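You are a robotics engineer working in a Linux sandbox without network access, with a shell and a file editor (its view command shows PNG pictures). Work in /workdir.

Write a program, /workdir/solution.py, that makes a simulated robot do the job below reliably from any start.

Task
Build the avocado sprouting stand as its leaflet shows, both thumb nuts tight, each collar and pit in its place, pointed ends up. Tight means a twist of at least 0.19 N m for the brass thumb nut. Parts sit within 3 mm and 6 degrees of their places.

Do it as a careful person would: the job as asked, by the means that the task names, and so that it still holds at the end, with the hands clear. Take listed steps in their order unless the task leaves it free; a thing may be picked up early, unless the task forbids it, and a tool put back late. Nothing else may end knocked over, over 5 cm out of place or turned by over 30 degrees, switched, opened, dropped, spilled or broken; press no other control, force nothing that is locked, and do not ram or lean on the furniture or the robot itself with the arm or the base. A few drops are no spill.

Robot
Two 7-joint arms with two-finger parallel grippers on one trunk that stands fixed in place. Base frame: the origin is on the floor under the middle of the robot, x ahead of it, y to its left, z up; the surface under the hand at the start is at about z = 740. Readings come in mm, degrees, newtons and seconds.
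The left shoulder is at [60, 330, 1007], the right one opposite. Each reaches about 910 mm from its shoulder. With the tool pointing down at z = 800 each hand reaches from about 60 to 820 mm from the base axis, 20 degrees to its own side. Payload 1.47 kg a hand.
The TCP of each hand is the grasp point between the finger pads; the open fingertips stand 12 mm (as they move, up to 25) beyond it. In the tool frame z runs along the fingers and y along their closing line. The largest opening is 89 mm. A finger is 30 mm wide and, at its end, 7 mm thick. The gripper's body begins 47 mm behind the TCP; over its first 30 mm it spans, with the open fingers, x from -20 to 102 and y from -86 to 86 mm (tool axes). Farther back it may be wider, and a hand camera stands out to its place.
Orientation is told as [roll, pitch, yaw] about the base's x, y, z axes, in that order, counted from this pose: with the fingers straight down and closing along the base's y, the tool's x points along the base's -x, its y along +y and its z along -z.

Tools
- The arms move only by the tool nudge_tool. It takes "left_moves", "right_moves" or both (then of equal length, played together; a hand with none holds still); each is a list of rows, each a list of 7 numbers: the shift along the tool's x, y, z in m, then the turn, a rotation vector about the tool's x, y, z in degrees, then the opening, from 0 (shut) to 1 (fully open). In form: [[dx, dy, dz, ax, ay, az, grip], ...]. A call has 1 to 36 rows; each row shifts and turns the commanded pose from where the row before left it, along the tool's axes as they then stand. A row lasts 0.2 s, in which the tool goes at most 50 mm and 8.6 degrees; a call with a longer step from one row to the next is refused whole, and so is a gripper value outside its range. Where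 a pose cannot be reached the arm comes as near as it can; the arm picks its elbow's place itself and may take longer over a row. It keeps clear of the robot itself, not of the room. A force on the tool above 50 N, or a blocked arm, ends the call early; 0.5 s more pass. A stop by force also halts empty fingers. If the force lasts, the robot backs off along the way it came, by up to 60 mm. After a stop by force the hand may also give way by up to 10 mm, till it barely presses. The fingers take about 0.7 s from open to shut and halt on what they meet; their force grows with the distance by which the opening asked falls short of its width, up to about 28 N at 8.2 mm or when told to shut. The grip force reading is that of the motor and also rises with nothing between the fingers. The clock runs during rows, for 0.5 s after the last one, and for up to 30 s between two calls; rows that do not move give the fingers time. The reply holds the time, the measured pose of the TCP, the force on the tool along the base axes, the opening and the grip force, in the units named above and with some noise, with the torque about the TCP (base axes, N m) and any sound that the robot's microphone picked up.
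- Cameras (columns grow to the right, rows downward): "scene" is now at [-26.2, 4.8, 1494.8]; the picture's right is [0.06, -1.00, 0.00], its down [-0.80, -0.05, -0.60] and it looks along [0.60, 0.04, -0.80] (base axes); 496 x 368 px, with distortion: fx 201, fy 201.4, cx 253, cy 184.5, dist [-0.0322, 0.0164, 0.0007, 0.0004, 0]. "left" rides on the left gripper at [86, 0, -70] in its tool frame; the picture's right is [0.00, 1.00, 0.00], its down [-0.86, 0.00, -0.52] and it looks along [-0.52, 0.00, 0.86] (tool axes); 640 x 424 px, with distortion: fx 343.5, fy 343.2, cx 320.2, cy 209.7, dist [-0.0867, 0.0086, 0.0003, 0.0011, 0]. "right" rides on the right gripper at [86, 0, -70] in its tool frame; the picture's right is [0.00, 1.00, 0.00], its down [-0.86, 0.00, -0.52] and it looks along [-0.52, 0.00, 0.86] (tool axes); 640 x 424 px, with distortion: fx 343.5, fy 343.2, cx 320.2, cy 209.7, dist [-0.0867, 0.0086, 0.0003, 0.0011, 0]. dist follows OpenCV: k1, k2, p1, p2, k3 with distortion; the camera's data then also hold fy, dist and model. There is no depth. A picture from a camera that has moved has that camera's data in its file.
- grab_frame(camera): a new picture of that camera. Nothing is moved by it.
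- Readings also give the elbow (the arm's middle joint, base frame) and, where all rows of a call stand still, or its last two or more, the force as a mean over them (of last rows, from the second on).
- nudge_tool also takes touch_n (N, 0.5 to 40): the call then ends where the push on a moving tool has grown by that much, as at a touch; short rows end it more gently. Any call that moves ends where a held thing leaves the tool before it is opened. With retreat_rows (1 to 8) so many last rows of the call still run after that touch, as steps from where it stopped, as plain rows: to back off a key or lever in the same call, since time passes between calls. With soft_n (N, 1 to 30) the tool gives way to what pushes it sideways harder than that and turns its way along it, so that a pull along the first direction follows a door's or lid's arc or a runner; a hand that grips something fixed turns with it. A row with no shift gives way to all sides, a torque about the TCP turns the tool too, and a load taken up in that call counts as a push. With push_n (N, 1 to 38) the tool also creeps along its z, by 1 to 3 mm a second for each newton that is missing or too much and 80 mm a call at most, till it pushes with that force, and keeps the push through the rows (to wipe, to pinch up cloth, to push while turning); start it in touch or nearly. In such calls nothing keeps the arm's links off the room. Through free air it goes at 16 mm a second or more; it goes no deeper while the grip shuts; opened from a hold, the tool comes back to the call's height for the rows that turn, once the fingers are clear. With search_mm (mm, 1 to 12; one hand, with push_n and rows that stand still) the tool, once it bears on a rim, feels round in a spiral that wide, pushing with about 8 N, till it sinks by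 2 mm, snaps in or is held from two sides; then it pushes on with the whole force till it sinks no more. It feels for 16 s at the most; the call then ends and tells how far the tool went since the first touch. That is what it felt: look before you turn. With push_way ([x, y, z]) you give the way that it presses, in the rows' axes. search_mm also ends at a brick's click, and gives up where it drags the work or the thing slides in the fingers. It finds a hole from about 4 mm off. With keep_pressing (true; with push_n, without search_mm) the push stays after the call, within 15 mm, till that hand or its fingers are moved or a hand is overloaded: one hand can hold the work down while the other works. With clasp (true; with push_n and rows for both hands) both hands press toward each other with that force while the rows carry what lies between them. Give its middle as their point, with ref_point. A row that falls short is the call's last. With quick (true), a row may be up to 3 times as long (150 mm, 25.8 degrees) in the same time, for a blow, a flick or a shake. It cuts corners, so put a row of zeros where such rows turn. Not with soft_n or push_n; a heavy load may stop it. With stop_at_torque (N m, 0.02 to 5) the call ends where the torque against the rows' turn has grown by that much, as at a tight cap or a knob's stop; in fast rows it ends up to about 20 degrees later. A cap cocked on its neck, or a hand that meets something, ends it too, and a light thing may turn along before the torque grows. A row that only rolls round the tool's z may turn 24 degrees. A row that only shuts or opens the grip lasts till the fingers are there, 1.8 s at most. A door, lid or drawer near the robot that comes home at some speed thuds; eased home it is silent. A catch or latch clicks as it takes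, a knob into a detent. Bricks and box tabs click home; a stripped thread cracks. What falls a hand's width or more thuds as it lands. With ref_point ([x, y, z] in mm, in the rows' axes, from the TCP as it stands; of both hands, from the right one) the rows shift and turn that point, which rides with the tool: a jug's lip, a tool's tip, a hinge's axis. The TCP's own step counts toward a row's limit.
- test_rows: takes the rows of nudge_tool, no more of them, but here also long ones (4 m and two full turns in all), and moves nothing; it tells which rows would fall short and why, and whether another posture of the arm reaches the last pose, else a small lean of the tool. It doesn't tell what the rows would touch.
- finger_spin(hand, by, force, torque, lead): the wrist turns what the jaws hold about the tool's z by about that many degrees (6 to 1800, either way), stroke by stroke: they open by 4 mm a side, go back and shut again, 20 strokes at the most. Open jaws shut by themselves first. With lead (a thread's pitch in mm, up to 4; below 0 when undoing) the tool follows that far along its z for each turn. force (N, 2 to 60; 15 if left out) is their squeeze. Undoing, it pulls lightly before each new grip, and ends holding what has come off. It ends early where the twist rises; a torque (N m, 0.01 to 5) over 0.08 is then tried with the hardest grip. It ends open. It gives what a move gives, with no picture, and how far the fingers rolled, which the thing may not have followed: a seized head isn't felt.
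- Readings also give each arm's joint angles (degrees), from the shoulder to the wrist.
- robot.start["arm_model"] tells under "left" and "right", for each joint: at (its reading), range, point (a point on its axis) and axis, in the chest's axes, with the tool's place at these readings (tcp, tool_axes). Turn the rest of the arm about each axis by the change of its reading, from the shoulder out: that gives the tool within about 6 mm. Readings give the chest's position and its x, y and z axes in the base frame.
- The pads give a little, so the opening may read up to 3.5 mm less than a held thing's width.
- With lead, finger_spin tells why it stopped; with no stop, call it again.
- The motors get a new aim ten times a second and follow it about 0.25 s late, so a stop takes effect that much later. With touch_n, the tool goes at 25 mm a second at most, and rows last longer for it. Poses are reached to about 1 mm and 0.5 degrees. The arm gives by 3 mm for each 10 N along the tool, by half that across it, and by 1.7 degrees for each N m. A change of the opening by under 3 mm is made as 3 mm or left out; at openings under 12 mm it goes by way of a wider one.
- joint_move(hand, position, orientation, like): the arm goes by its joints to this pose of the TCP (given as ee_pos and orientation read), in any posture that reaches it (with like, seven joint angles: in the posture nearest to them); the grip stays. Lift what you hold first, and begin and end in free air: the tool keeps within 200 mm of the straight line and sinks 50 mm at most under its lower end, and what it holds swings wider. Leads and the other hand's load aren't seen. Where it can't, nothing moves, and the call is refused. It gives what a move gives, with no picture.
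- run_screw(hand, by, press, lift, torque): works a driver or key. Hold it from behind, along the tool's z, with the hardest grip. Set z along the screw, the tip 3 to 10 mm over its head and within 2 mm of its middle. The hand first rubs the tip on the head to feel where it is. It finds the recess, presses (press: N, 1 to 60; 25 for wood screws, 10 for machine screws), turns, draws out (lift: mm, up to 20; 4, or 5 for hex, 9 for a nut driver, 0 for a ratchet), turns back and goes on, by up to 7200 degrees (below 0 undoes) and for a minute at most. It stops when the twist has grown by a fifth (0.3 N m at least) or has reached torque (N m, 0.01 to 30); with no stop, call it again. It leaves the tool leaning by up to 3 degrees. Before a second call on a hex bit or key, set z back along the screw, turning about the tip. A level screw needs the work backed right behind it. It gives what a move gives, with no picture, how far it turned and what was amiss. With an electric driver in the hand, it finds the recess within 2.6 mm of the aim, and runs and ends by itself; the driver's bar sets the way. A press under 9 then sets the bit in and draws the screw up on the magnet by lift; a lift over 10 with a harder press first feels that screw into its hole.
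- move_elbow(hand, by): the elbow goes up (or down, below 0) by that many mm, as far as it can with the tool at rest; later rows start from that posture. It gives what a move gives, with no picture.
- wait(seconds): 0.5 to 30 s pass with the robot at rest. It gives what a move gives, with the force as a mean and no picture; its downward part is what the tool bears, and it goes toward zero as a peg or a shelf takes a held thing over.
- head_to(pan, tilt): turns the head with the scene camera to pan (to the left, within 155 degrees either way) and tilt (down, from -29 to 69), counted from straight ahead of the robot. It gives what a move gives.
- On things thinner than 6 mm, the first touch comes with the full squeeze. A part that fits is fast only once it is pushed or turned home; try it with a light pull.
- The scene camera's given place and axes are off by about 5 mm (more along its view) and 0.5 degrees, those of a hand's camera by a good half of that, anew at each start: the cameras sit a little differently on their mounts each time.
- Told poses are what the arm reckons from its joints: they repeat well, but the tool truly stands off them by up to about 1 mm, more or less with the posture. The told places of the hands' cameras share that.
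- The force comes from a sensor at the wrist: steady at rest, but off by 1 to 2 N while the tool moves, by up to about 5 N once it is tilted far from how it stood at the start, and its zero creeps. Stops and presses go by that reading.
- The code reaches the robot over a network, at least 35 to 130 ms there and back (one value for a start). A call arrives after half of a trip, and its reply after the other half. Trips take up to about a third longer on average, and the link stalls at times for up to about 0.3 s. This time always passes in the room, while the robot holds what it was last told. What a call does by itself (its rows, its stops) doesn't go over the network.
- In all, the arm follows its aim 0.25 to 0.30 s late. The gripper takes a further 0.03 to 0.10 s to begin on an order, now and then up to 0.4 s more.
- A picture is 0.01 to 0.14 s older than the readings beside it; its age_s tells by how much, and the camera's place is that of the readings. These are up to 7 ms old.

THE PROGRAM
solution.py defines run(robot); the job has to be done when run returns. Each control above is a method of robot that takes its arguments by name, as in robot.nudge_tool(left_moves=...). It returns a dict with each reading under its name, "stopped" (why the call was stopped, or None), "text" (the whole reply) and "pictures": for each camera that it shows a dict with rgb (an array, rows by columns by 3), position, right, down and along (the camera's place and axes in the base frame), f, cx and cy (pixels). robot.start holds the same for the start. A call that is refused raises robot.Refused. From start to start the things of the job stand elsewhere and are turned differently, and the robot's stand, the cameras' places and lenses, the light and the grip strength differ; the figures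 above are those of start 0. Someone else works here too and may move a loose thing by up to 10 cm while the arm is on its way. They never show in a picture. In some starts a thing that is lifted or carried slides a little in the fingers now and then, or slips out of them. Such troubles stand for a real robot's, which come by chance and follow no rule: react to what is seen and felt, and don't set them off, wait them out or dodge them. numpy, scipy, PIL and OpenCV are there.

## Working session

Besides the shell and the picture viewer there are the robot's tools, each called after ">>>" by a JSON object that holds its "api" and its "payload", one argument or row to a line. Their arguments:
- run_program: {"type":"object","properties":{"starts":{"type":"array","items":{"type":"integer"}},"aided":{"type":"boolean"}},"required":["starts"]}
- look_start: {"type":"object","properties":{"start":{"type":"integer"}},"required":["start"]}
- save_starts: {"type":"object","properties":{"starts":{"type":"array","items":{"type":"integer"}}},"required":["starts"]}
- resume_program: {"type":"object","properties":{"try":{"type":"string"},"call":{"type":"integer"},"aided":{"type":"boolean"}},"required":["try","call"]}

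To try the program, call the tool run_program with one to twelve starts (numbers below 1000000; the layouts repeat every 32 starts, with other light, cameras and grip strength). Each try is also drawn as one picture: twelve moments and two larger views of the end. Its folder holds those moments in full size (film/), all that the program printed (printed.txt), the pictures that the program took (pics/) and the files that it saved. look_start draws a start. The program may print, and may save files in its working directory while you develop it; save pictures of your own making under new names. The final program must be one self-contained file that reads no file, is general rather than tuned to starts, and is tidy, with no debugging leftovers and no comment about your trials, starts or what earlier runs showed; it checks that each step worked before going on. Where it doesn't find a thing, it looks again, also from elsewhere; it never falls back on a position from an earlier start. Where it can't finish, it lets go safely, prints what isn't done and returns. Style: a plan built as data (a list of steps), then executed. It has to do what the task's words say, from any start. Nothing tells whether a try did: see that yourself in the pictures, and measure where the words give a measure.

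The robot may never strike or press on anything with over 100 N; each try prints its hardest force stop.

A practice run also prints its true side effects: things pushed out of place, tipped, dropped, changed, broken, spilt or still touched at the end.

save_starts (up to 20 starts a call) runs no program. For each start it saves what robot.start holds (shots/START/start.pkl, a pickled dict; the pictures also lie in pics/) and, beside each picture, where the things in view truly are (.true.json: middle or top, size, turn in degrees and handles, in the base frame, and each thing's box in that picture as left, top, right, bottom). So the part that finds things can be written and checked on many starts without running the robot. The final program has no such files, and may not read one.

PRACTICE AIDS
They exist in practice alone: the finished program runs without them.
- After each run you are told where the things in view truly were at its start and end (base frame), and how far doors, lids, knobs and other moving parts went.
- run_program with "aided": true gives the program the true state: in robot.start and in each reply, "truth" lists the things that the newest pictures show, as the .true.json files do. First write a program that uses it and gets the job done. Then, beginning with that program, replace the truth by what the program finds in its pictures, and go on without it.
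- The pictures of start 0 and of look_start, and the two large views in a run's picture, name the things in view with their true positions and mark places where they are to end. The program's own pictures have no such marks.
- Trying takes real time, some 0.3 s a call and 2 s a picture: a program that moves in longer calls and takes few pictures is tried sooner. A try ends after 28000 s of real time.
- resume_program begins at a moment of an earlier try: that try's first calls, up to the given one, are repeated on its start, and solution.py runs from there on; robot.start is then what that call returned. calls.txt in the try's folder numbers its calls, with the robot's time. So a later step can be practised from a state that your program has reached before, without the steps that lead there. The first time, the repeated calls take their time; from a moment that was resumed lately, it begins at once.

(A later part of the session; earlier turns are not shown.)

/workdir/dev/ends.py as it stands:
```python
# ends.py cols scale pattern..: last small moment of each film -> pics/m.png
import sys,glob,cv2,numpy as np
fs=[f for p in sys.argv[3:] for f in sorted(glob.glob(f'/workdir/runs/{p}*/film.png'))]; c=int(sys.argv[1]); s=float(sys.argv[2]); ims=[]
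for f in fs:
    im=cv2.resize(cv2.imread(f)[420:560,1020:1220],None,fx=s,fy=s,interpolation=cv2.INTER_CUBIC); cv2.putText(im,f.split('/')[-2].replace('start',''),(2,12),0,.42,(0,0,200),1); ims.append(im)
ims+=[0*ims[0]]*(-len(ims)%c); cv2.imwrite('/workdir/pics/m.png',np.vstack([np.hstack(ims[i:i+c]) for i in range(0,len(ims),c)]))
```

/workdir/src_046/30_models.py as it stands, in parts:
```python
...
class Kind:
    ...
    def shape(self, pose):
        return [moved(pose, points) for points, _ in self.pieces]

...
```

View /workdir/pics/m.png

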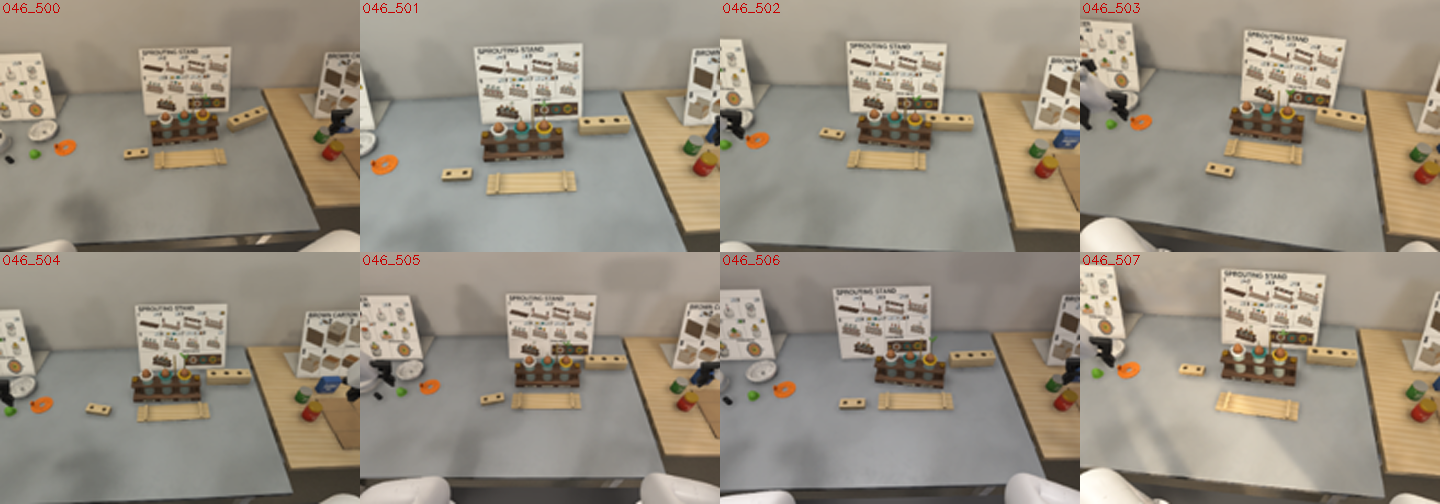

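>>> {"api": "run_program", "payload": {
  "starts": [508,509,510,511,512,513,514,515]
}}

```text
start 508: the program ran to its end; ended at 1185 s after 459 calls; force stops 0; side effects: none; picture: runs/047_start508/film.png
truly, at the start (base frame, mm): sprouting stand base middle [634.0, 32.0, 751.0], turned -89.0 degrees; stand post middle [573.0, 368.0, 791.0], turned -107.0 degrees; stand post middle [556.0, 315.0, 791.0], turned -107.0 degrees; vase rail middle [456.0, -66.0, 758.0], turned -55.0 degrees; glass vase middle [303.0, 257.0, 790.0], turned -23.0 degrees; white pit collar middle [453.0, -283.0, 749.0], turned -38.0 degrees; bare avocado pit middle [744.0, -225.0, 809.0], turned -92.0 degrees; glass vase middle [419.0, 141.0, 790.0], turned 176.0 degrees; teal pit collar middle [632.0, -179.0, 749.0], turned -62.0 degrees; sprouted avocado pit middle [742.0, -285.0, 807.0], turned -92.0 degrees; glass vase middle [657.0, 364.0, 790.0], turned -68.0 degrees; yellow pit collar middle [547.0, -197.0, 749.0], turned -86.0 degrees; leafy avocado pit middle [750.0, -36.0, 755.0], turned 13.0 degrees; bamboo stake middle [741.0, -321.0, 852.0], turned -92.0 degrees; brass thumb nut middle [448.0, 203.0, 748.0], turned -166.0 degrees; brass thumb nut middle [419.0, 301.0, 748.0], turned -69.0 degrees
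truly, at the end (base frame, mm): sprouting stand base middle [634.0, 32.0, 751.0], turned -89.0 degrees; stand post middle [636.0, -98.0, 793.0], turned -92.0 degrees; stand post middle [631.0, 162.0, 793.0], turned 179.0 degrees; vase rail middle [634.0, 32.0, 824.0], turned -89.0 degrees; glass vase middle [632.0, 110.0, 806.0], turned -67.0 degrees; white pit collar middle [632.0, 110.0, 857.0], turned -22.0 degrees; bare avocado pit middle [632.0, 110.0, 874.0], turned -105.0 degrees; glass vase middle [634.0, 32.0, 806.0], turned 177.0 degrees; teal pit collar middle [634.0, 33.0, 857.0], turned -61.0 degrees; sprouted avocado pit middle [634.0, 33.0, 871.0], turned 43.0 degrees; glass vase middle [635.0, -46.0, 806.0], turned -127.0 degrees; yellow pit collar middle [635.0, -46.0, 857.0], turned -55.0 degrees; leafy avocado pit middle [635.0, -44.0, 893.0], turned 68.0 degrees; bamboo stake middle [656.0, -7.0, 846.0], turned -32.0 degrees; brass thumb nut middle [636.0, -98.0, 837.0], turned 135.0 degrees; brass thumb nut middle [631.0, 162.0, 837.0], turned -95.0 degrees
truly, parts that move: brown carton left bottom flap turns from 90 (shut) to 0 (open) degrees: 0 at the start, 0 to 0 on the way, 0 at the end
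Trouble with the bare pit: the part does not sit right.
Trouble with the sprouted pit: the part does not sit right.
Trouble with the leafy pit: the part does not sit right.
The stand is built.

start 509: the program ran to its end; ended at 1495 s after 601 calls; force stops 0; side effects: none; picture: runs/047_start509/film.png
truly, at the start (base frame, mm): sprouting stand base middle [629.0, -12.0, 751.0], turned -90.0 degrees; stand post middle [530.0, 282.0, 791.0], turned -54.0 degrees; stand post middle [563.0, 237.0, 791.0], turned -54.0 degrees; vase rail middle [435.0, -153.0, 748.0], turned 66.0 degrees; glass vase middle [730.0, -82.0, 790.0], turned 7.0 degrees; white pit collar middle [521.0, -391.0, 749.0], turned 110.0 degrees; bare avocado pit middle [723.0, -290.0, 809.0], turned -84.0 degrees; glass vase middle [708.0, 411.0, 790.0], turned 67.0 degrees; teal pit collar middle [388.0, -55.0, 749.0], turned 45.0 degrees; sprouted avocado pit middle [729.0, -350.0, 807.0], turned -84.0 degrees; glass vase middle [644.0, 201.0, 790.0], turned 18.0 degrees; yellow pit collar middle [604.0, -254.0, 749.0], turned 7.0 degrees; leafy avocado pit middle [824.0, -327.0, 755.0], turned -150.0 degrees; bamboo stake middle [733.0, -385.0, 852.0], turned -84.0 degrees; brass thumb nut middle [709.0, 154.0, 748.0], turned 17.0 degrees; brass thumb nut middle [715.0, 294.0, 748.0], turned -96.0 degrees
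truly, at the end (base frame, mm): sprouting stand base middle [629.0, -12.0, 751.0], turned -90.0 degrees; stand post middle [628.0, 118.0, 793.0], turned -92.0 degrees; vase rail middle [629.0, -12.0, 824.0], turned -90.0 degrees; glass vase middle [629.0, -90.0, 806.0], turned 97.0 degrees; white pit collar middle [629.0, 66.0, 857.0], turned 141.0 degrees; bare avocado pit middle [629.0, 67.0, 874.0], turned -104.0 degrees; glass vase middle [628.0, -12.0, 806.0], turned 22.0 degrees; teal pit collar middle [629.0, -12.0, 857.0], turned 45.0 degrees; sprouted avocado pit middle [629.0, -12.0, 871.0], turned 6.0 degrees; glass vase middle [629.0, 66.0, 806.0], turned -26.0 degrees; yellow pit collar middle [629.0, -90.0, 857.0], turned -33.0 degrees; leafy avocado pit middle [631.0, -89.0, 893.0], turned 41.0 degrees; bamboo stake middle [650.0, -52.0, 846.0], turned -141.0 degrees; brass thumb nut middle [629.0, -142.0, 837.0], turned -9.0 degrees; brass thumb nut middle [628.0, 118.0, 837.0], turned -127.0 degrees; salsa jar middle [495.0, -600.0, 778.0], turned -90.0 degrees
Trouble with the thumb nut at the IN LEAF end: the part slipped out of the fingers.
Trouble with the vase at IN LEAF: the part slipped out of the fingers.
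Trouble with the yellow collar: the part is not where it was seen.
Trouble with the bare pit: the part does not sit right.
The stand is built.

start 510: the program ran to its end; ended at 1398 s after 580 calls; force stops 0; side effects: none; picture: runs/047_start510/film.png
truly, at the start (base frame, mm): sprouting stand base middle [716.0, 125.0, 751.0], turned -97.0 degrees; stand post middle [406.0, 289.0, 791.0], turned -78.0 degrees; stand post middle [418.0, 234.0, 791.0], turned -78.0 degrees; vase rail middle [432.0, -111.0, 754.0], turned -101.0 degrees; glass vase middle [514.0, 434.0, 790.0], turned 16.0 degrees; white pit collar middle [848.0, -221.0, 749.0], turned -119.0 degrees; bare avocado pit middle [748.0, -202.0, 809.0], turned -88.0 degrees; glass vase middle [589.0, 469.0, 790.0], turned 89.0 degrees; teal pit collar middle [496.0, -264.0, 749.0], turned 6.0 degrees; sprouted avocado pit middle [750.0, -262.0, 807.0], turned -88.0 degrees; glass vase middle [700.0, 331.0, 790.0], turned -164.0 degrees; yellow pit collar middle [562.0, -169.0, 749.0], turned 81.0 degrees; leafy avocado pit middle [637.0, -85.0, 755.0], turned 168.0 degrees; bamboo stake middle [751.0, -297.0, 852.0], turned -88.0 degrees; brass thumb nut middle [589.0, 182.0, 748.0], turned 1.0 degrees; brass thumb nut middle [620.0, 346.0, 748.0], turned 25.0 degrees
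truly, at the end (base frame, mm): sprouting stand base middle [655.0, 159.0, 751.0], turned -97.0 degrees; stand post middle [640.0, 30.0, 793.0], turned -99.0 degrees; stand post middle [670.0, 289.0, 793.0], turned 81.0 degrees; vase rail middle [656.0, 160.0, 824.0], turned -96.0 degrees; glass vase middle [665.0, 238.0, 806.0], turned -66.0 degrees; white pit collar middle [665.0, 237.0, 857.0], turned -46.0 degrees; bare avocado pit middle [665.0, 237.0, 874.0], turned 100.0 degrees; glass vase middle [655.0, 159.0, 806.0], turned 37.0 degrees; teal pit collar middle [655.0, 160.0, 857.0], turned 12.0 degrees; sprouted avocado pit middle [655.0, 160.0, 871.0], turned 11.0 degrees; glass vase middle [647.0, 82.0, 806.0], turned 83.0 degrees; yellow pit collar middle [648.0, 82.0, 857.0], turned 59.0 degrees; leafy avocado pit middle [648.0, 84.0, 893.0], turned 103.0 degrees; bamboo stake middle [672.0, 118.0, 846.0], turned -88.0 degrees; brass thumb nut middle [641.0, 30.0, 837.0], turned -26.0 degrees; brass thumb nut middle [670.0, 289.0, 837.0], turned -74.0 degrees
truly, parts that move: brown carton left bottom flap turns from 90 (shut) to 0 (open) degrees: 0 at the start, 0 to 0 on the way, 0 at the end; brown carton left wall turns from 90 (shut) to 0 (open) degrees: 2 at the start, 2 to 2 on the way, 2 at the end
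Trouble with the thumb nut at the IN LEAF end: the part is not where it was seen.
Trouble with the thumb nut at the IN LEAF end: the part is not where it was seen.
Trouble with the thumb nut at the IN LEAF end: the part is not where it was seen.
Trouble with the thumb nut at the IN LEAF end: the part is not where it was seen.
Trouble with the bare pit: the part does not sit right.
Trouble with the stake: the fingers did not close on the part.
The stand is built.

start 511: the program ran to its end; ended at 1254 s after 509 calls; force stops 0; side effects: none; picture: runs/047_start511/film.png
truly, at the start (base frame, mm): sprouting stand base middle [646.0, 190.0, 751.0], turned -90.0 degrees; stand post middle [525.0, 447.0, 791.0], turned -75.0 degrees; stand post middle [539.0, 393.0, 791.0], turned -75.0 degrees; vase rail middle [488.0, 57.0, 761.0], turned 110.0 degrees; glass vase middle [346.0, 472.0, 790.0], turned 60.0 degrees; white pit collar middle [622.0, -160.0, 749.0], turned -43.0 degrees; bare avocado pit middle [741.0, -85.0, 809.0], turned -90.0 degrees; glass vase middle [352.0, 239.0, 790.0], turned 75.0 degrees; teal pit collar middle [649.0, -24.0, 749.0], turned -99.0 degrees; sprouted avocado pit middle [741.0, -145.0, 807.0], turned -90.0 degrees; glass vase middle [725.0, 448.0, 790.0], turned -143.0 degrees; yellow pit collar middle [742.0, 84.0, 749.0], turned -178.0 degrees; leafy avocado pit middle [829.0, -214.0, 755.0], turned 8.0 degrees; bamboo stake middle [741.0, -180.0, 852.0], turned -90.0 degrees; brass thumb nut middle [428.0, 534.0, 748.0], turned -167.0 degrees; brass thumb nut middle [739.0, 320.0, 748.0], turned -93.0 degrees
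truly, at the end (base frame, mm): sprouting stand base middle [644.0, 189.0, 751.0], turned -91.0 degrees; stand post middle [642.0, 59.0, 793.0], turned -94.0 degrees; stand post middle [646.0, 319.0, 793.0], turned -2.0 degrees; vase rail middle [644.0, 189.0, 824.0], turned -91.0 degrees; glass vase middle [644.0, 188.0, 806.0], turned -15.0 degrees; white pit collar middle [646.0, 266.0, 857.0], turned -10.0 degrees; bare avocado pit middle [646.0, 266.0, 874.0], turned -77.0 degrees; glass vase middle [646.0, 267.0, 806.0], turned 29.0 degrees; teal pit collar middle [644.0, 189.0, 857.0], turned 170.0 degrees; sprouted avocado pit middle [644.0, 189.0, 871.0], turned -75.0 degrees; glass vase middle [642.0, 111.0, 806.0], turned 137.0 degrees; yellow pit collar middle [643.0, 111.0, 857.0], turned -178.0 degrees; leafy avocado pit middle [641.0, 112.0, 893.0], turned 136.0 degrees; bamboo stake middle [664.0, 150.0, 846.0], turned -164.0 degrees; brass thumb nut middle [646.0, 319.0, 837.0], turned 148.0 degrees; brass thumb nut middle [642.0, 59.0, 837.0], turned 177.0 degrees
truly, parts that move: brown carton left bottom flap turns from 90 (shut) to 0 (open) degrees: 0 at the start, 0 to 0 on the way, 0 at the end
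Trouble with the sprouted pit: the part does not sit right.
Trouble with the leafy pit: the part does not sit right.
Trouble with the stake: the stand is not where it was.
The stand is built.

start 512: the program ran to its end; ended at 1140 s after 442 calls; force stops 0; side effects: none; picture: runs/047_start512/film.png
truly, at the start (base frame, mm): sprouting stand base middle [648.0, 29.0, 751.0], turned -89.0 degrees; stand post middle [418.0, 202.0, 791.0], turned -118.0 degrees; stand post middle [392.0, 152.0, 791.0], turned -118.0 degrees; vase rail middle [439.0, 26.0, 749.0], turned 175.0 degrees; glass vase middle [650.0, 361.0, 790.0], turned 98.0 degrees; white pit collar middle [588.0, -343.0, 749.0], turned -146.0 degrees; bare avocado pit middle [742.0, -251.0, 809.0], turned -87.0 degrees; glass vase middle [744.0, 45.0, 790.0], turned 136.0 degrees; teal pit collar middle [393.0, -107.0, 749.0], turned -110.0 degrees; sprouted avocado pit middle [746.0, -311.0, 807.0], turned -87.0 degrees; glass vase middle [745.0, 182.0, 790.0], turned 75.0 degrees; yellow pit collar middle [547.0, -160.0, 749.0], turned -99.0 degrees; leafy avocado pit middle [536.0, -249.0, 755.0], turned 111.0 degrees; bamboo stake middle [748.0, -347.0, 852.0], turned -87.0 degrees; brass thumb nut middle [619.0, 464.0, 748.0], turned -163.0 degrees; brass thumb nut middle [724.0, 265.0, 748.0], turned -159.0 degrees
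truly, at the end (base frame, mm): sprouting stand base middle [648.0, 29.0, 751.0], turned -88.0 degrees; stand post middle [644.0, 159.0, 793.0], turned 179.0 degrees; stand post middle [651.0, -101.0, 793.0], turned 179.0 degrees; vase rail middle [648.0, 29.0, 824.0], turned -88.0 degrees; glass vase middle [645.0, 108.0, 806.0], turned 40.0 degrees; white pit collar middle [645.0, 107.0, 857.0], turned -115.0 degrees; bare avocado pit middle [646.0, 107.0, 874.0], turned -99.0 degrees; glass vase middle [651.0, -50.0, 806.0], turned 109.0 degrees; teal pit collar middle [648.0, 29.0, 857.0], turned -94.0 degrees; sprouted avocado pit middle [648.0, 29.0, 871.0], turned 33.0 degrees; glass vase middle [648.0, 29.0, 806.0], turned 47.0 degrees; yellow pit collar middle [651.0, -49.0, 857.0], turned -53.0 degrees; leafy avocado pit middle [651.0, -47.0, 893.0], turned 77.0 degrees; bamboo stake middle [670.0, -10.0, 846.0], turned -128.0 degrees; brass thumb nut middle [644.0, 159.0, 837.0], turned 152.0 degrees; brass thumb nut middle [651.0, -101.0, 837.0], turned -153.0 degrees
Trouble with the thumb nut at the IN LEAF end: the fingers did not close on the part.
Trouble with the sprouted pit: the part does not sit right.
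The stand is built.

start 513: the program ran to its end; ended at 1383 s after 555 calls; force stops 0; side effects: none; picture: runs/047_start513/film.png
truly, at the start (base frame, mm): sprouting stand base middle [634.0, 4.0, 751.0], turned -91.0 degrees; stand post middle [581.0, 282.0, 791.0], turned -109.0 degrees; stand post middle [562.0, 229.0, 791.0], turned -109.0 degrees; vase rail middle [398.0, 127.0, 748.0], turned -75.0 degrees; glass vase middle [430.0, 389.0, 790.0], turned -139.0 degrees; white pit collar middle [635.0, -285.0, 749.0], turned 156.0 degrees; bare avocado pit middle [746.0, -203.0, 809.0], turned -89.0 degrees; glass vase middle [756.0, 279.0, 790.0], turned -4.0 degrees; teal pit collar middle [470.0, -282.0, 749.0], turned 123.0 degrees; sprouted avocado pit middle [747.0, -263.0, 807.0], turned -89.0 degrees; glass vase middle [664.0, 272.0, 790.0], turned -86.0 degrees; yellow pit collar middle [533.0, -183.0, 749.0], turned -114.0 degrees; leafy avocado pit middle [764.0, 116.0, 755.0], turned 2.0 degrees; bamboo stake middle [748.0, -299.0, 852.0], turned -89.0 degrees; brass thumb nut middle [583.0, 398.0, 748.0], turned 37.0 degrees; brass thumb nut middle [675.0, 335.0, 748.0], turned -171.0 degrees
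truly, at the end (base frame, mm): sprouting stand base middle [634.0, 4.0, 751.0], turned -92.0 degrees; stand post middle [631.0, -126.0, 793.0], turned -94.0 degrees; stand post middle [638.0, 134.0, 793.0], turned 176.0 degrees; vase rail middle [635.0, 4.0, 824.0], turned -91.0 degrees; glass vase middle [636.0, 82.0, 806.0], turned 150.0 degrees; white pit collar middle [637.0, 82.0, 857.0], turned 154.0 degrees; bare avocado pit middle [637.0, 82.0, 874.0], turned -104.0 degrees; glass vase middle [632.0, -74.0, 806.0], turned -66.0 degrees; teal pit collar middle [636.0, 5.0, 857.0], turned 166.0 degrees; sprouted avocado pit middle [636.0, 5.0, 871.0], turned 31.0 degrees; glass vase middle [635.0, 4.0, 806.0], turned -129.0 degrees; yellow pit collar middle [632.0, -74.0, 857.0], turned -70.0 degrees; leafy avocado pit middle [631.0, -75.0, 893.0], turned -128.0 degrees; bamboo stake middle [654.0, -35.0, 846.0], turned -30.0 degrees; brass thumb nut middle [638.0, 134.0, 837.0], turned -12.0 degrees; brass thumb nut middle [631.0, -126.0, 837.0], turned 114.0 degrees
truly, parts that move: brown carton left bottom flap turns from 90 (shut) to 0 (open) degrees: 0 at the start, 0 to 0 on the way, 0 at the end; brown carton left wall turns from 90 (shut) to 0 (open) degrees: 2 at the start, 2 to 2 on the way, 2 at the end
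Trouble with the thumb nut at the IN LEAF end: the part slipped out of the fingers.
Trouble with the sprouted pit: the part does not sit right.
Trouble with the leafy pit: the part does not sit right.
Trouble with the leafy pit: the part does not sit right.
The stand is built.

start 514: the program ran to its end; ended at 1061 s after 404 calls; force stops 0; side effects: none; picture: runs/047_start514/film.png
truly, at the start (base frame, mm): sprouting stand base middle [649.0, -10.0, 751.0], turned -89.0 degrees; stand post middle [522.0, 237.0, 791.0], turned -99.0 degrees; stand post middle [513.0, 182.0, 791.0], turned -99.0 degrees; vase rail middle [442.0, -61.0, 755.0], turned -58.0 degrees; glass vase middle [599.0, 292.0, 790.0], turned -170.0 degrees; white pit collar middle [483.0, -372.0, 749.0], turned -95.0 degrees; bare avocado pit middle [724.0, -290.0, 809.0], turned -97.0 degrees; glass vase middle [402.0, 127.0, 790.0], turned 54.0 degrees; teal pit collar middle [565.0, -317.0, 749.0], turned 146.0 degrees; sprouted avocado pit middle [718.0, -350.0, 807.0], turned -97.0 degrees; glass vase middle [786.0, 279.0, 790.0], turned -165.0 degrees; yellow pit collar middle [745.0, -149.0, 749.0], turned 92.0 degrees; leafy avocado pit middle [499.0, -266.0, 758.0], turned 141.0 degrees; bamboo stake middle [713.0, -385.0, 852.0], turned -97.0 degrees; brass thumb nut middle [339.0, 282.0, 748.0], turned 26.0 degrees; brass thumb nut middle [591.0, 221.0, 748.0], turned -116.0 degrees
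truly, at the end (base frame, mm): sprouting stand base middle [649.0, -10.0, 751.0], turned -90.0 degrees; stand post middle [649.0, -140.0, 793.0], turned 177.0 degrees; stand post middle [648.0, 120.0, 793.0], turned -2.0 degrees; vase rail middle [649.0, -9.0, 824.0], turned -90.0 degrees; glass vase middle [649.0, -10.0, 806.0], turned 145.0 degrees; white pit collar middle [649.0, 69.0, 857.0], turned -49.0 degrees; bare avocado pit middle [649.0, 68.0, 874.0], turned -97.0 degrees; glass vase middle [649.0, 69.0, 806.0], turned 24.0 degrees; teal pit collar middle [648.0, -9.0, 857.0], turned -170.0 degrees; sprouted avocado pit middle [648.0, -9.0, 871.0], turned -97.0 degrees; glass vase middle [649.0, -88.0, 806.0], turned 135.0 degrees; yellow pit collar middle [650.0, -87.0, 857.0], turned -162.0 degrees; leafy avocado pit middle [649.0, -85.0, 893.0], turned 158.0 degrees; bamboo stake middle [671.0, -47.0, 846.0], turned -145.0 degrees; brass thumb nut middle [648.0, 120.0, 837.0], turned 11.0 degrees; brass thumb nut middle [649.0, -140.0, 837.0], turned -118.0 degrees
Trouble with the sprouted pit: the part does not sit right.
Trouble with the stake: the part is not where it was seen.
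The stand is built.

start 515: the program ran to its end; ended at 1109 s after 414 calls; force stops 0; side effects: none; picture: runs/047_start515/film.png
truly, at the start (base frame, mm): sprouting stand base middle [646.0, 90.0, 751.0], turned -90.0 degrees; stand post middle [544.0, 379.0, 791.0], turned -90.0 degrees; stand post middle [544.0, 323.0, 791.0], turned -90.0 degrees; vase rail middle [479.0, 47.0, 759.0], turned 103.0 degrees; glass vase middle [676.0, 318.0, 790.0], turned 26.0 degrees; white pit collar middle [610.0, -276.0, 749.0], turned 22.0 degrees; bare avocado pit middle [714.0, -165.0, 809.0], turned -82.0 degrees; glass vase middle [752.0, 290.0, 790.0], turned -86.0 degrees; teal pit collar middle [629.0, -187.0, 749.0], turned 179.0 degrees; sprouted avocado pit middle [722.0, -224.0, 807.0], turned -82.0 degrees; glass vase middle [752.0, 417.0, 790.0], turned -106.0 degrees; yellow pit collar middle [490.0, -159.0, 749.0], turned -57.0 degrees; leafy avocado pit middle [728.0, 155.0, 764.0], turned 69.0 degrees; bamboo stake middle [728.0, -260.0, 852.0], turned -82.0 degrees; brass thumb nut middle [373.0, 401.0, 748.0], turned 57.0 degrees; brass thumb nut middle [351.0, 293.0, 748.0], turned 144.0 degrees
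truly, at the end (base frame, mm): sprouting stand base middle [646.0, 90.0, 751.0], turned -90.0 degrees; stand post middle [646.0, 220.0, 793.0], turned 177.0 degrees; stand post middle [645.0, -40.0, 793.0], turned -93.0 degrees; vase rail middle [646.0, 90.0, 824.0], turned -90.0 degrees; glass vase middle [647.0, 168.0, 806.0], turned -34.0 degrees; white pit collar middle [647.0, 168.0, 857.0], turned 66.0 degrees; bare avocado pit middle [647.0, 168.0, 874.0], turned 23.0 degrees; glass vase middle [647.0, 90.0, 806.0], turned -126.0 degrees; teal pit collar middle [648.0, 89.0, 857.0], turned -150.0 degrees; sprouted avocado pit middle [648.0, 89.0, 871.0], turned 25.0 degrees; glass vase middle [646.0, 12.0, 806.0], turned -163.0 degrees; yellow pit collar middle [646.0, 12.0, 857.0], turned -56.0 degrees; leafy avocado pit middle [648.0, 13.0, 893.0], turned 55.0 degrees; bamboo stake middle [667.0, 51.0, 846.0], turned -133.0 degrees; brass thumb nut middle [646.0, 220.0, 837.0], turned 10.0 degrees; brass thumb nut middle [645.0, -40.0, 837.0], turned 97.0 degrees
truly, parts that move: brown carton left bottom flap turns from 90 (shut) to 0 (open) degrees: 0 at the start, 0 to 0 on the way, 0 at the end
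Trouble with the sprouted pit: the part does not sit right.
The stand is built.
```

```bash
cd /workdir; python dev/ends.py 4 1.8 047_start; ls runs/047_start509/film | tail -4
```

```text
08_750s.png
09_932s.png
10_1288s.png
11_1495s.png
```

View /workdir/pics/m.png

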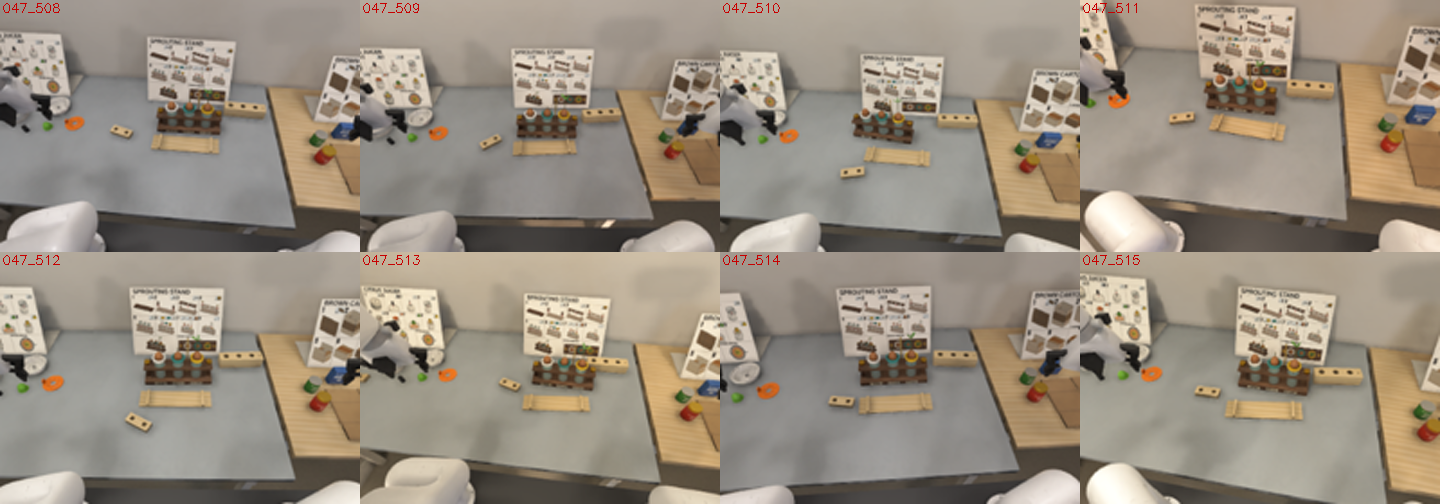

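View /workdir/runs/047_start509/film.png

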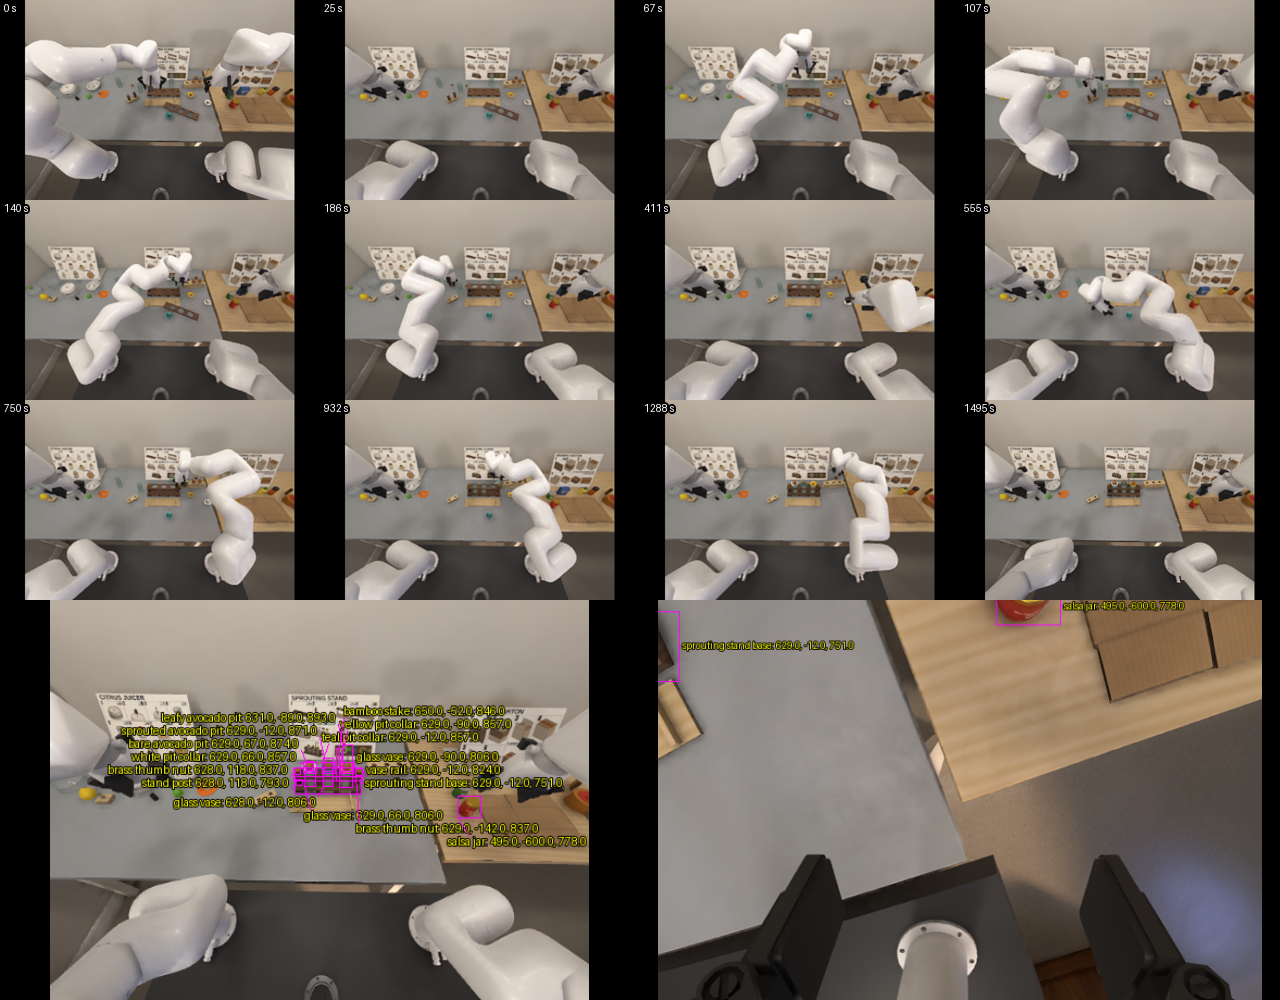

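```bash
cd /workdir && ls runs/047_start509/pics | tail -16; python - <<'P'
import cv2,glob,numpy as np
fs=sorted(glob.glob('runs/047_start509/pics/*.png'))+sorted(glob.glob('runs/047_start509/pics/*.jpg'))
F=sorted(glob.glob('runs/047_start509/film/*.png'))
print(len(fs),F[1],F[-1],cv2.imread(F[0]).shape)
a=[cv2.resize(cv2.imread(f),(640,424)) for f in fs[-2:]]
b=[]
for f in (F[1],F[-1]):
    im=cv2.imread(f); h,w=im.shape[:2]; b.append(cv2.resize(im[int(.2*h):int(.7*h),int(.35*w):int(.92*w)],(640,424),interpolation=cv2.INTER_CUBIC))
cv2.imwrite('pics/m.png',np.vstack([np.hstack(a),np.hstack(b)]))
P
```

```text
624_left.json
624_left.png
631_right.json
631_right.png
637_left.json
637_left.png
639_left.json
639_left.png
641_left.json
641_left.png
643_left.json
643_left.png
646_right.json
646_right.png
648_right.json
648_right.png
187 runs/047_start509/film/01_25s.png runs/047_start509/film/11_1495s.png (400, 640, 3)
```

View /workdir/pics/m.png

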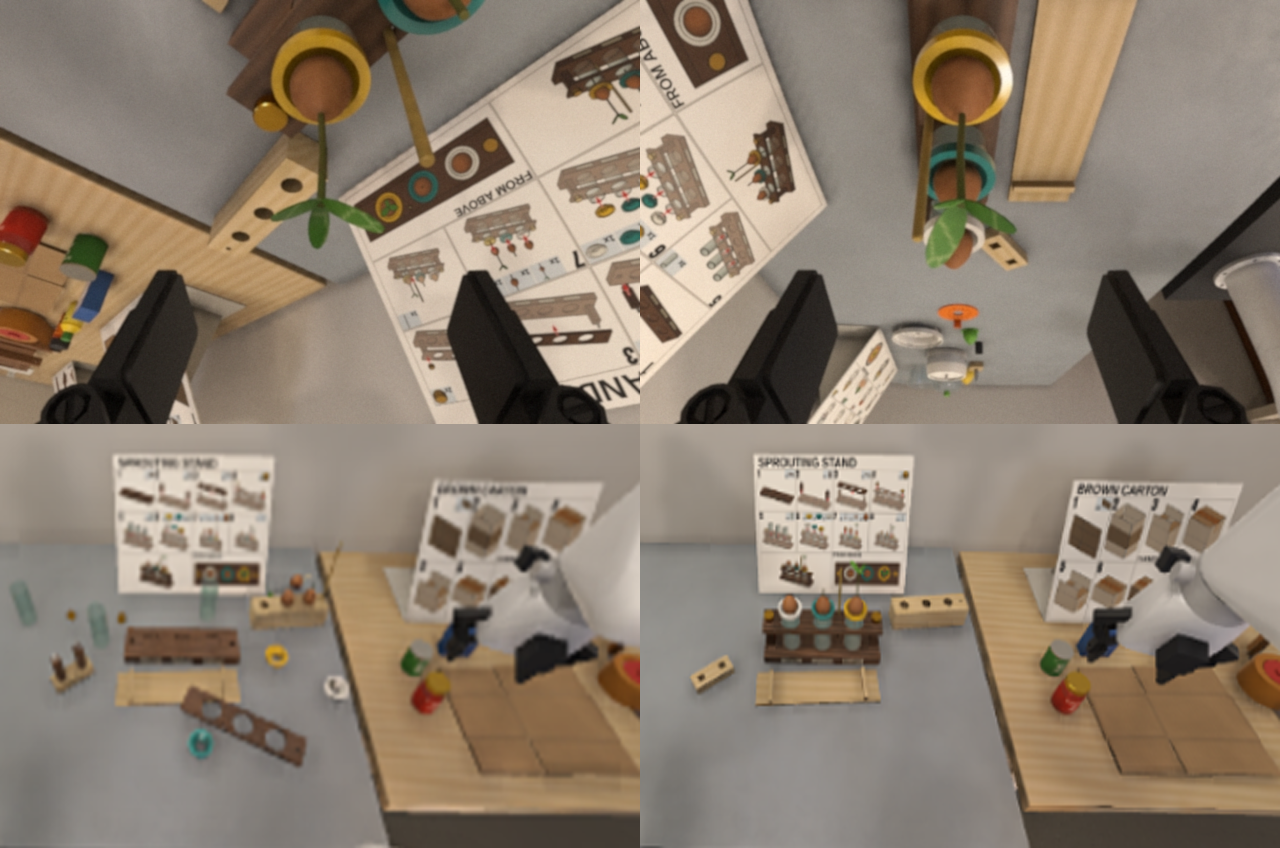

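```bash
cd /workdir && cat > dev/ends.txt <<'E'
500 643 -39 -85 | 654 -169 633 91 | 643 -39 | 643 -39 637 38 650 -118 | 637 39 644 -39 650 -117 | 637 39 644 -39 649 -116 87 | 668 -77
501 633 30 -90 | 632 -100 634 160 | 633 30 | 634 30 633 107 633 -48 | 633 108 633 30 633 -47 | 633 108 634 30 634 -46 97 | 653 -10
502 641 66 -95 | 630 -64 651 195 | 641 66 | 648 143 641 65 635 -12 | 647 143 641 64 635 -12 | 647 143 641 64 633 -11 151 | 659 25
503 634 92 -91 | 632 -38 637 222 | 635 93 | 633 14 637 170 634 93 | 636 171 634 93 634 15 | 637 171 634 93 631 15 156 | 655 53
504 645 41 -90 | 646 171 643 -89 | 645 41 | 644 -38 646 119 645 41 | 645 119 645 41 645 -37 | 645 119 645 41 644 -36 49 | 665 2
505 645 -10 -90 | 645 120 645 -140 | 645 -10 | 645 -89 646 -10 645 67 | 645 68 645 -10 645 -89 | 645 68 645 -10 645 -87 81 | 666 -49
506 657 -45 -99 | 677 84 638 -173 | 658 -44 | 646 -122 669 33 658 -44 | 670 33 658 -44 646 -121 | 670 33 658 -44 644 -120 150 | 672 -86
507 636 95 -93 | 642 225 630 -35 | 637 95 | 640 173 637 95 633 17 | 639 173 637 94 632 17 | 639 173 637 94 632 17 100 | 656 55
508 634 32 -89 | 636 -98 631 162 | 634 32 | 632 110 634 32 635 -46 | 632 110 634 33 635 -46 | 632 110 634 33 635 -44 68 | 656 -7
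509 629 -12 -90 | 628 118 629 -142 | 629 -12 | 629 -90 628 -12 629 66 | 629 66 629 -12 629 -90 | 629 67 629 -12 631 -89 41 | 650 -52
510 655 159 -97 | 640 30 670 289 | 656 160 | 665 238 655 159 647 82 | 665 237 655 160 648 82 | 665 237 655 160 648 84 103 | 672 118
511 644 189 -91 | 642 59 646 319 | 644 189 | 644 188 646 267 642 111 | 646 266 644 189 643 111 | 646 266 644 189 641 112 136 | 664 150
512 648 29 -88 | 644 159 651 -101 | 648 29 | 645 108 651 -50 648 29 | 645 107 648 29 651 -49 | 646 107 648 29 651 -47 77 | 670 -10
513 634 4 -92 | 631 -126 638 134 | 635 4 | 636 82 632 -74 635 4 | 637 82 636 5 632 -74 | 637 82 636 5 631 -75 -128 | 654 -35
514 649 -10 -90 | 649 -140 648 120 | 649 -9 | 649 -10 649 69 649 -88 | 649 69 648 -9 650 -87 | 649 68 648 -9 649 -85 158 | 671 -47
515 646 90 -90 | 646 220 645 -40 | 646 90 | 647 168 647 90 646 12 | 647 168 648 89 646 12 | 647 168 648 89 648 13 55 | 667 51
E
cat > dev/offsets.py <<'P'
import numpy as np
for l in open('/workdir/dev/ends.txt'):
    g=[np.array(x.split(),float) for x in l.split('|')]; s=int(g[0][0]); b=g[0][1:3]
    P=g[1].reshape(2,2); P=P[np.argsort(-P[:,1])]; X=(P[1]-P[0]); X/=np.linalg.norm(X); Y=np.array([-X[1],X[0]])
    d=lambda p,x,y=0: np.linalg.norm(p-b-x*X-y*Y)
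    V=g[3].reshape(3,2); V=V[np.argsort(-V[:,1])]; C=g[4].reshape(3,2); T=g[5][:6].reshape(3,2); a=np.radians(g[5][6])
    print(s,'post %.1f rail %.1f vase %.1f collar %.1f pits %.1f %.1f leafy middle %.1f (axis %.1f) stake %.1f'%(max(d(P[0],-130),d(P[1],130)),d(g[2],0),
      max(d(v,x) for v,x in zip(V,(-78,0,78))),max(d(v,x) for v,x in zip(C,(-78,0,78))),d(T[0],-78),d(T[1],0),d(T[2],78),d(T[2]-1.8*np.array([np.cos(a),np.sin(a)]),78),d(g[6],39,21)))
P
python dev/offsets.py; grep -h "finger_spin" runs/047_start514/calls.txt | cut -c1-260
```

```text
500 post 0.7 rail 0.0 vase 1.4 collar 1.0 pits 0.4 1.0 leafy middle 0.8 (axis 1.1) stake 1.2
501 post 0.0 rail 0.0 vase 1.2 collar 1.2 pits 0.6 1.0 leafy middle 2.6 (axis 1.8) stake 1.1
502 post 0.8 rail 0.0 vase 1.0 collar 2.0 pits 0.8 2.0 leafy middle 1.9 (axis 0.2) stake 0.5
503 post 0.5 rail 1.4 vase 1.5 collar 1.8 pits 1.8 1.0 leafy middle 1.8 (axis 0.3) stake 0.9
504 post 0.5 rail 0.0 vase 1.0 collar 0.9 pits 0.9 0.0 leafy middle 1.0 (axis 1.3) stake 0.6
505 post 0.0 rail 0.0 vase 1.0 collar 1.0 pits 0.0 0.0 leafy middle 1.0 (axis 0.8) stake 0.0
506 post 0.7 rail 1.4 vase 1.4 collar 1.6 pits 1.6 1.4 leafy middle 2.5 (axis 1.2) stake 0.7
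507 post 0.1 rail 1.0 vase 1.0 collar 1.4 pits 0.6 1.4 leafy middle 0.4 (axis 1.9) stake 0.8
508 post 0.5 rail 0.0 vase 0.5 collar 1.0 pits 0.5 1.0 leafy middle 2.0 (axis 1.2) stake 0.5
509 post 0.5 rail 0.0 vase 1.0 collar 0.3 pits 1.0 0.0 leafy middle 2.0 (axis 0.4) stake 1.1
510 post 0.9 rail 1.4 vase 1.8 collar 2.0 pits 1.1 1.0 leafy middle 3.2 (axis 2.5) stake 0.6
511 post 0.0 rail 0.0 vase 1.0 collar 1.3 pits 1.3 0.0 leafy middle 2.1 (axis 0.6) stake 0.5
512 post 0.5 rail 0.0 vase 1.4 collar 0.9 pits 0.1 0.0 leafy middle 2.2 (axis 0.5) stake 0.6
513 post 0.5 rail 1.0 vase 1.0 collar 2.2 pits 0.9 2.2 leafy middle 1.4 (axis 0.4) stake 0.6
514 post 0.5 rail 1.0 vase 1.0 collar 1.4 pits 0.3 1.4 leafy middle 3.0 (axis 2.7) stake 2.1
515 post 0.5 rail 0.0 vase 1.0 collar 2.2 pits 0.7 2.2 leafy middle 2.5 (axis 1.4) stake 0.2
103 254.8 s finger_spin
104 314.7 s finger_spin
105 354.9 s finger_spin
137 463.3 s finger_spin
138 524.1 s finger_spin
139 556.8 s finger_spin
```

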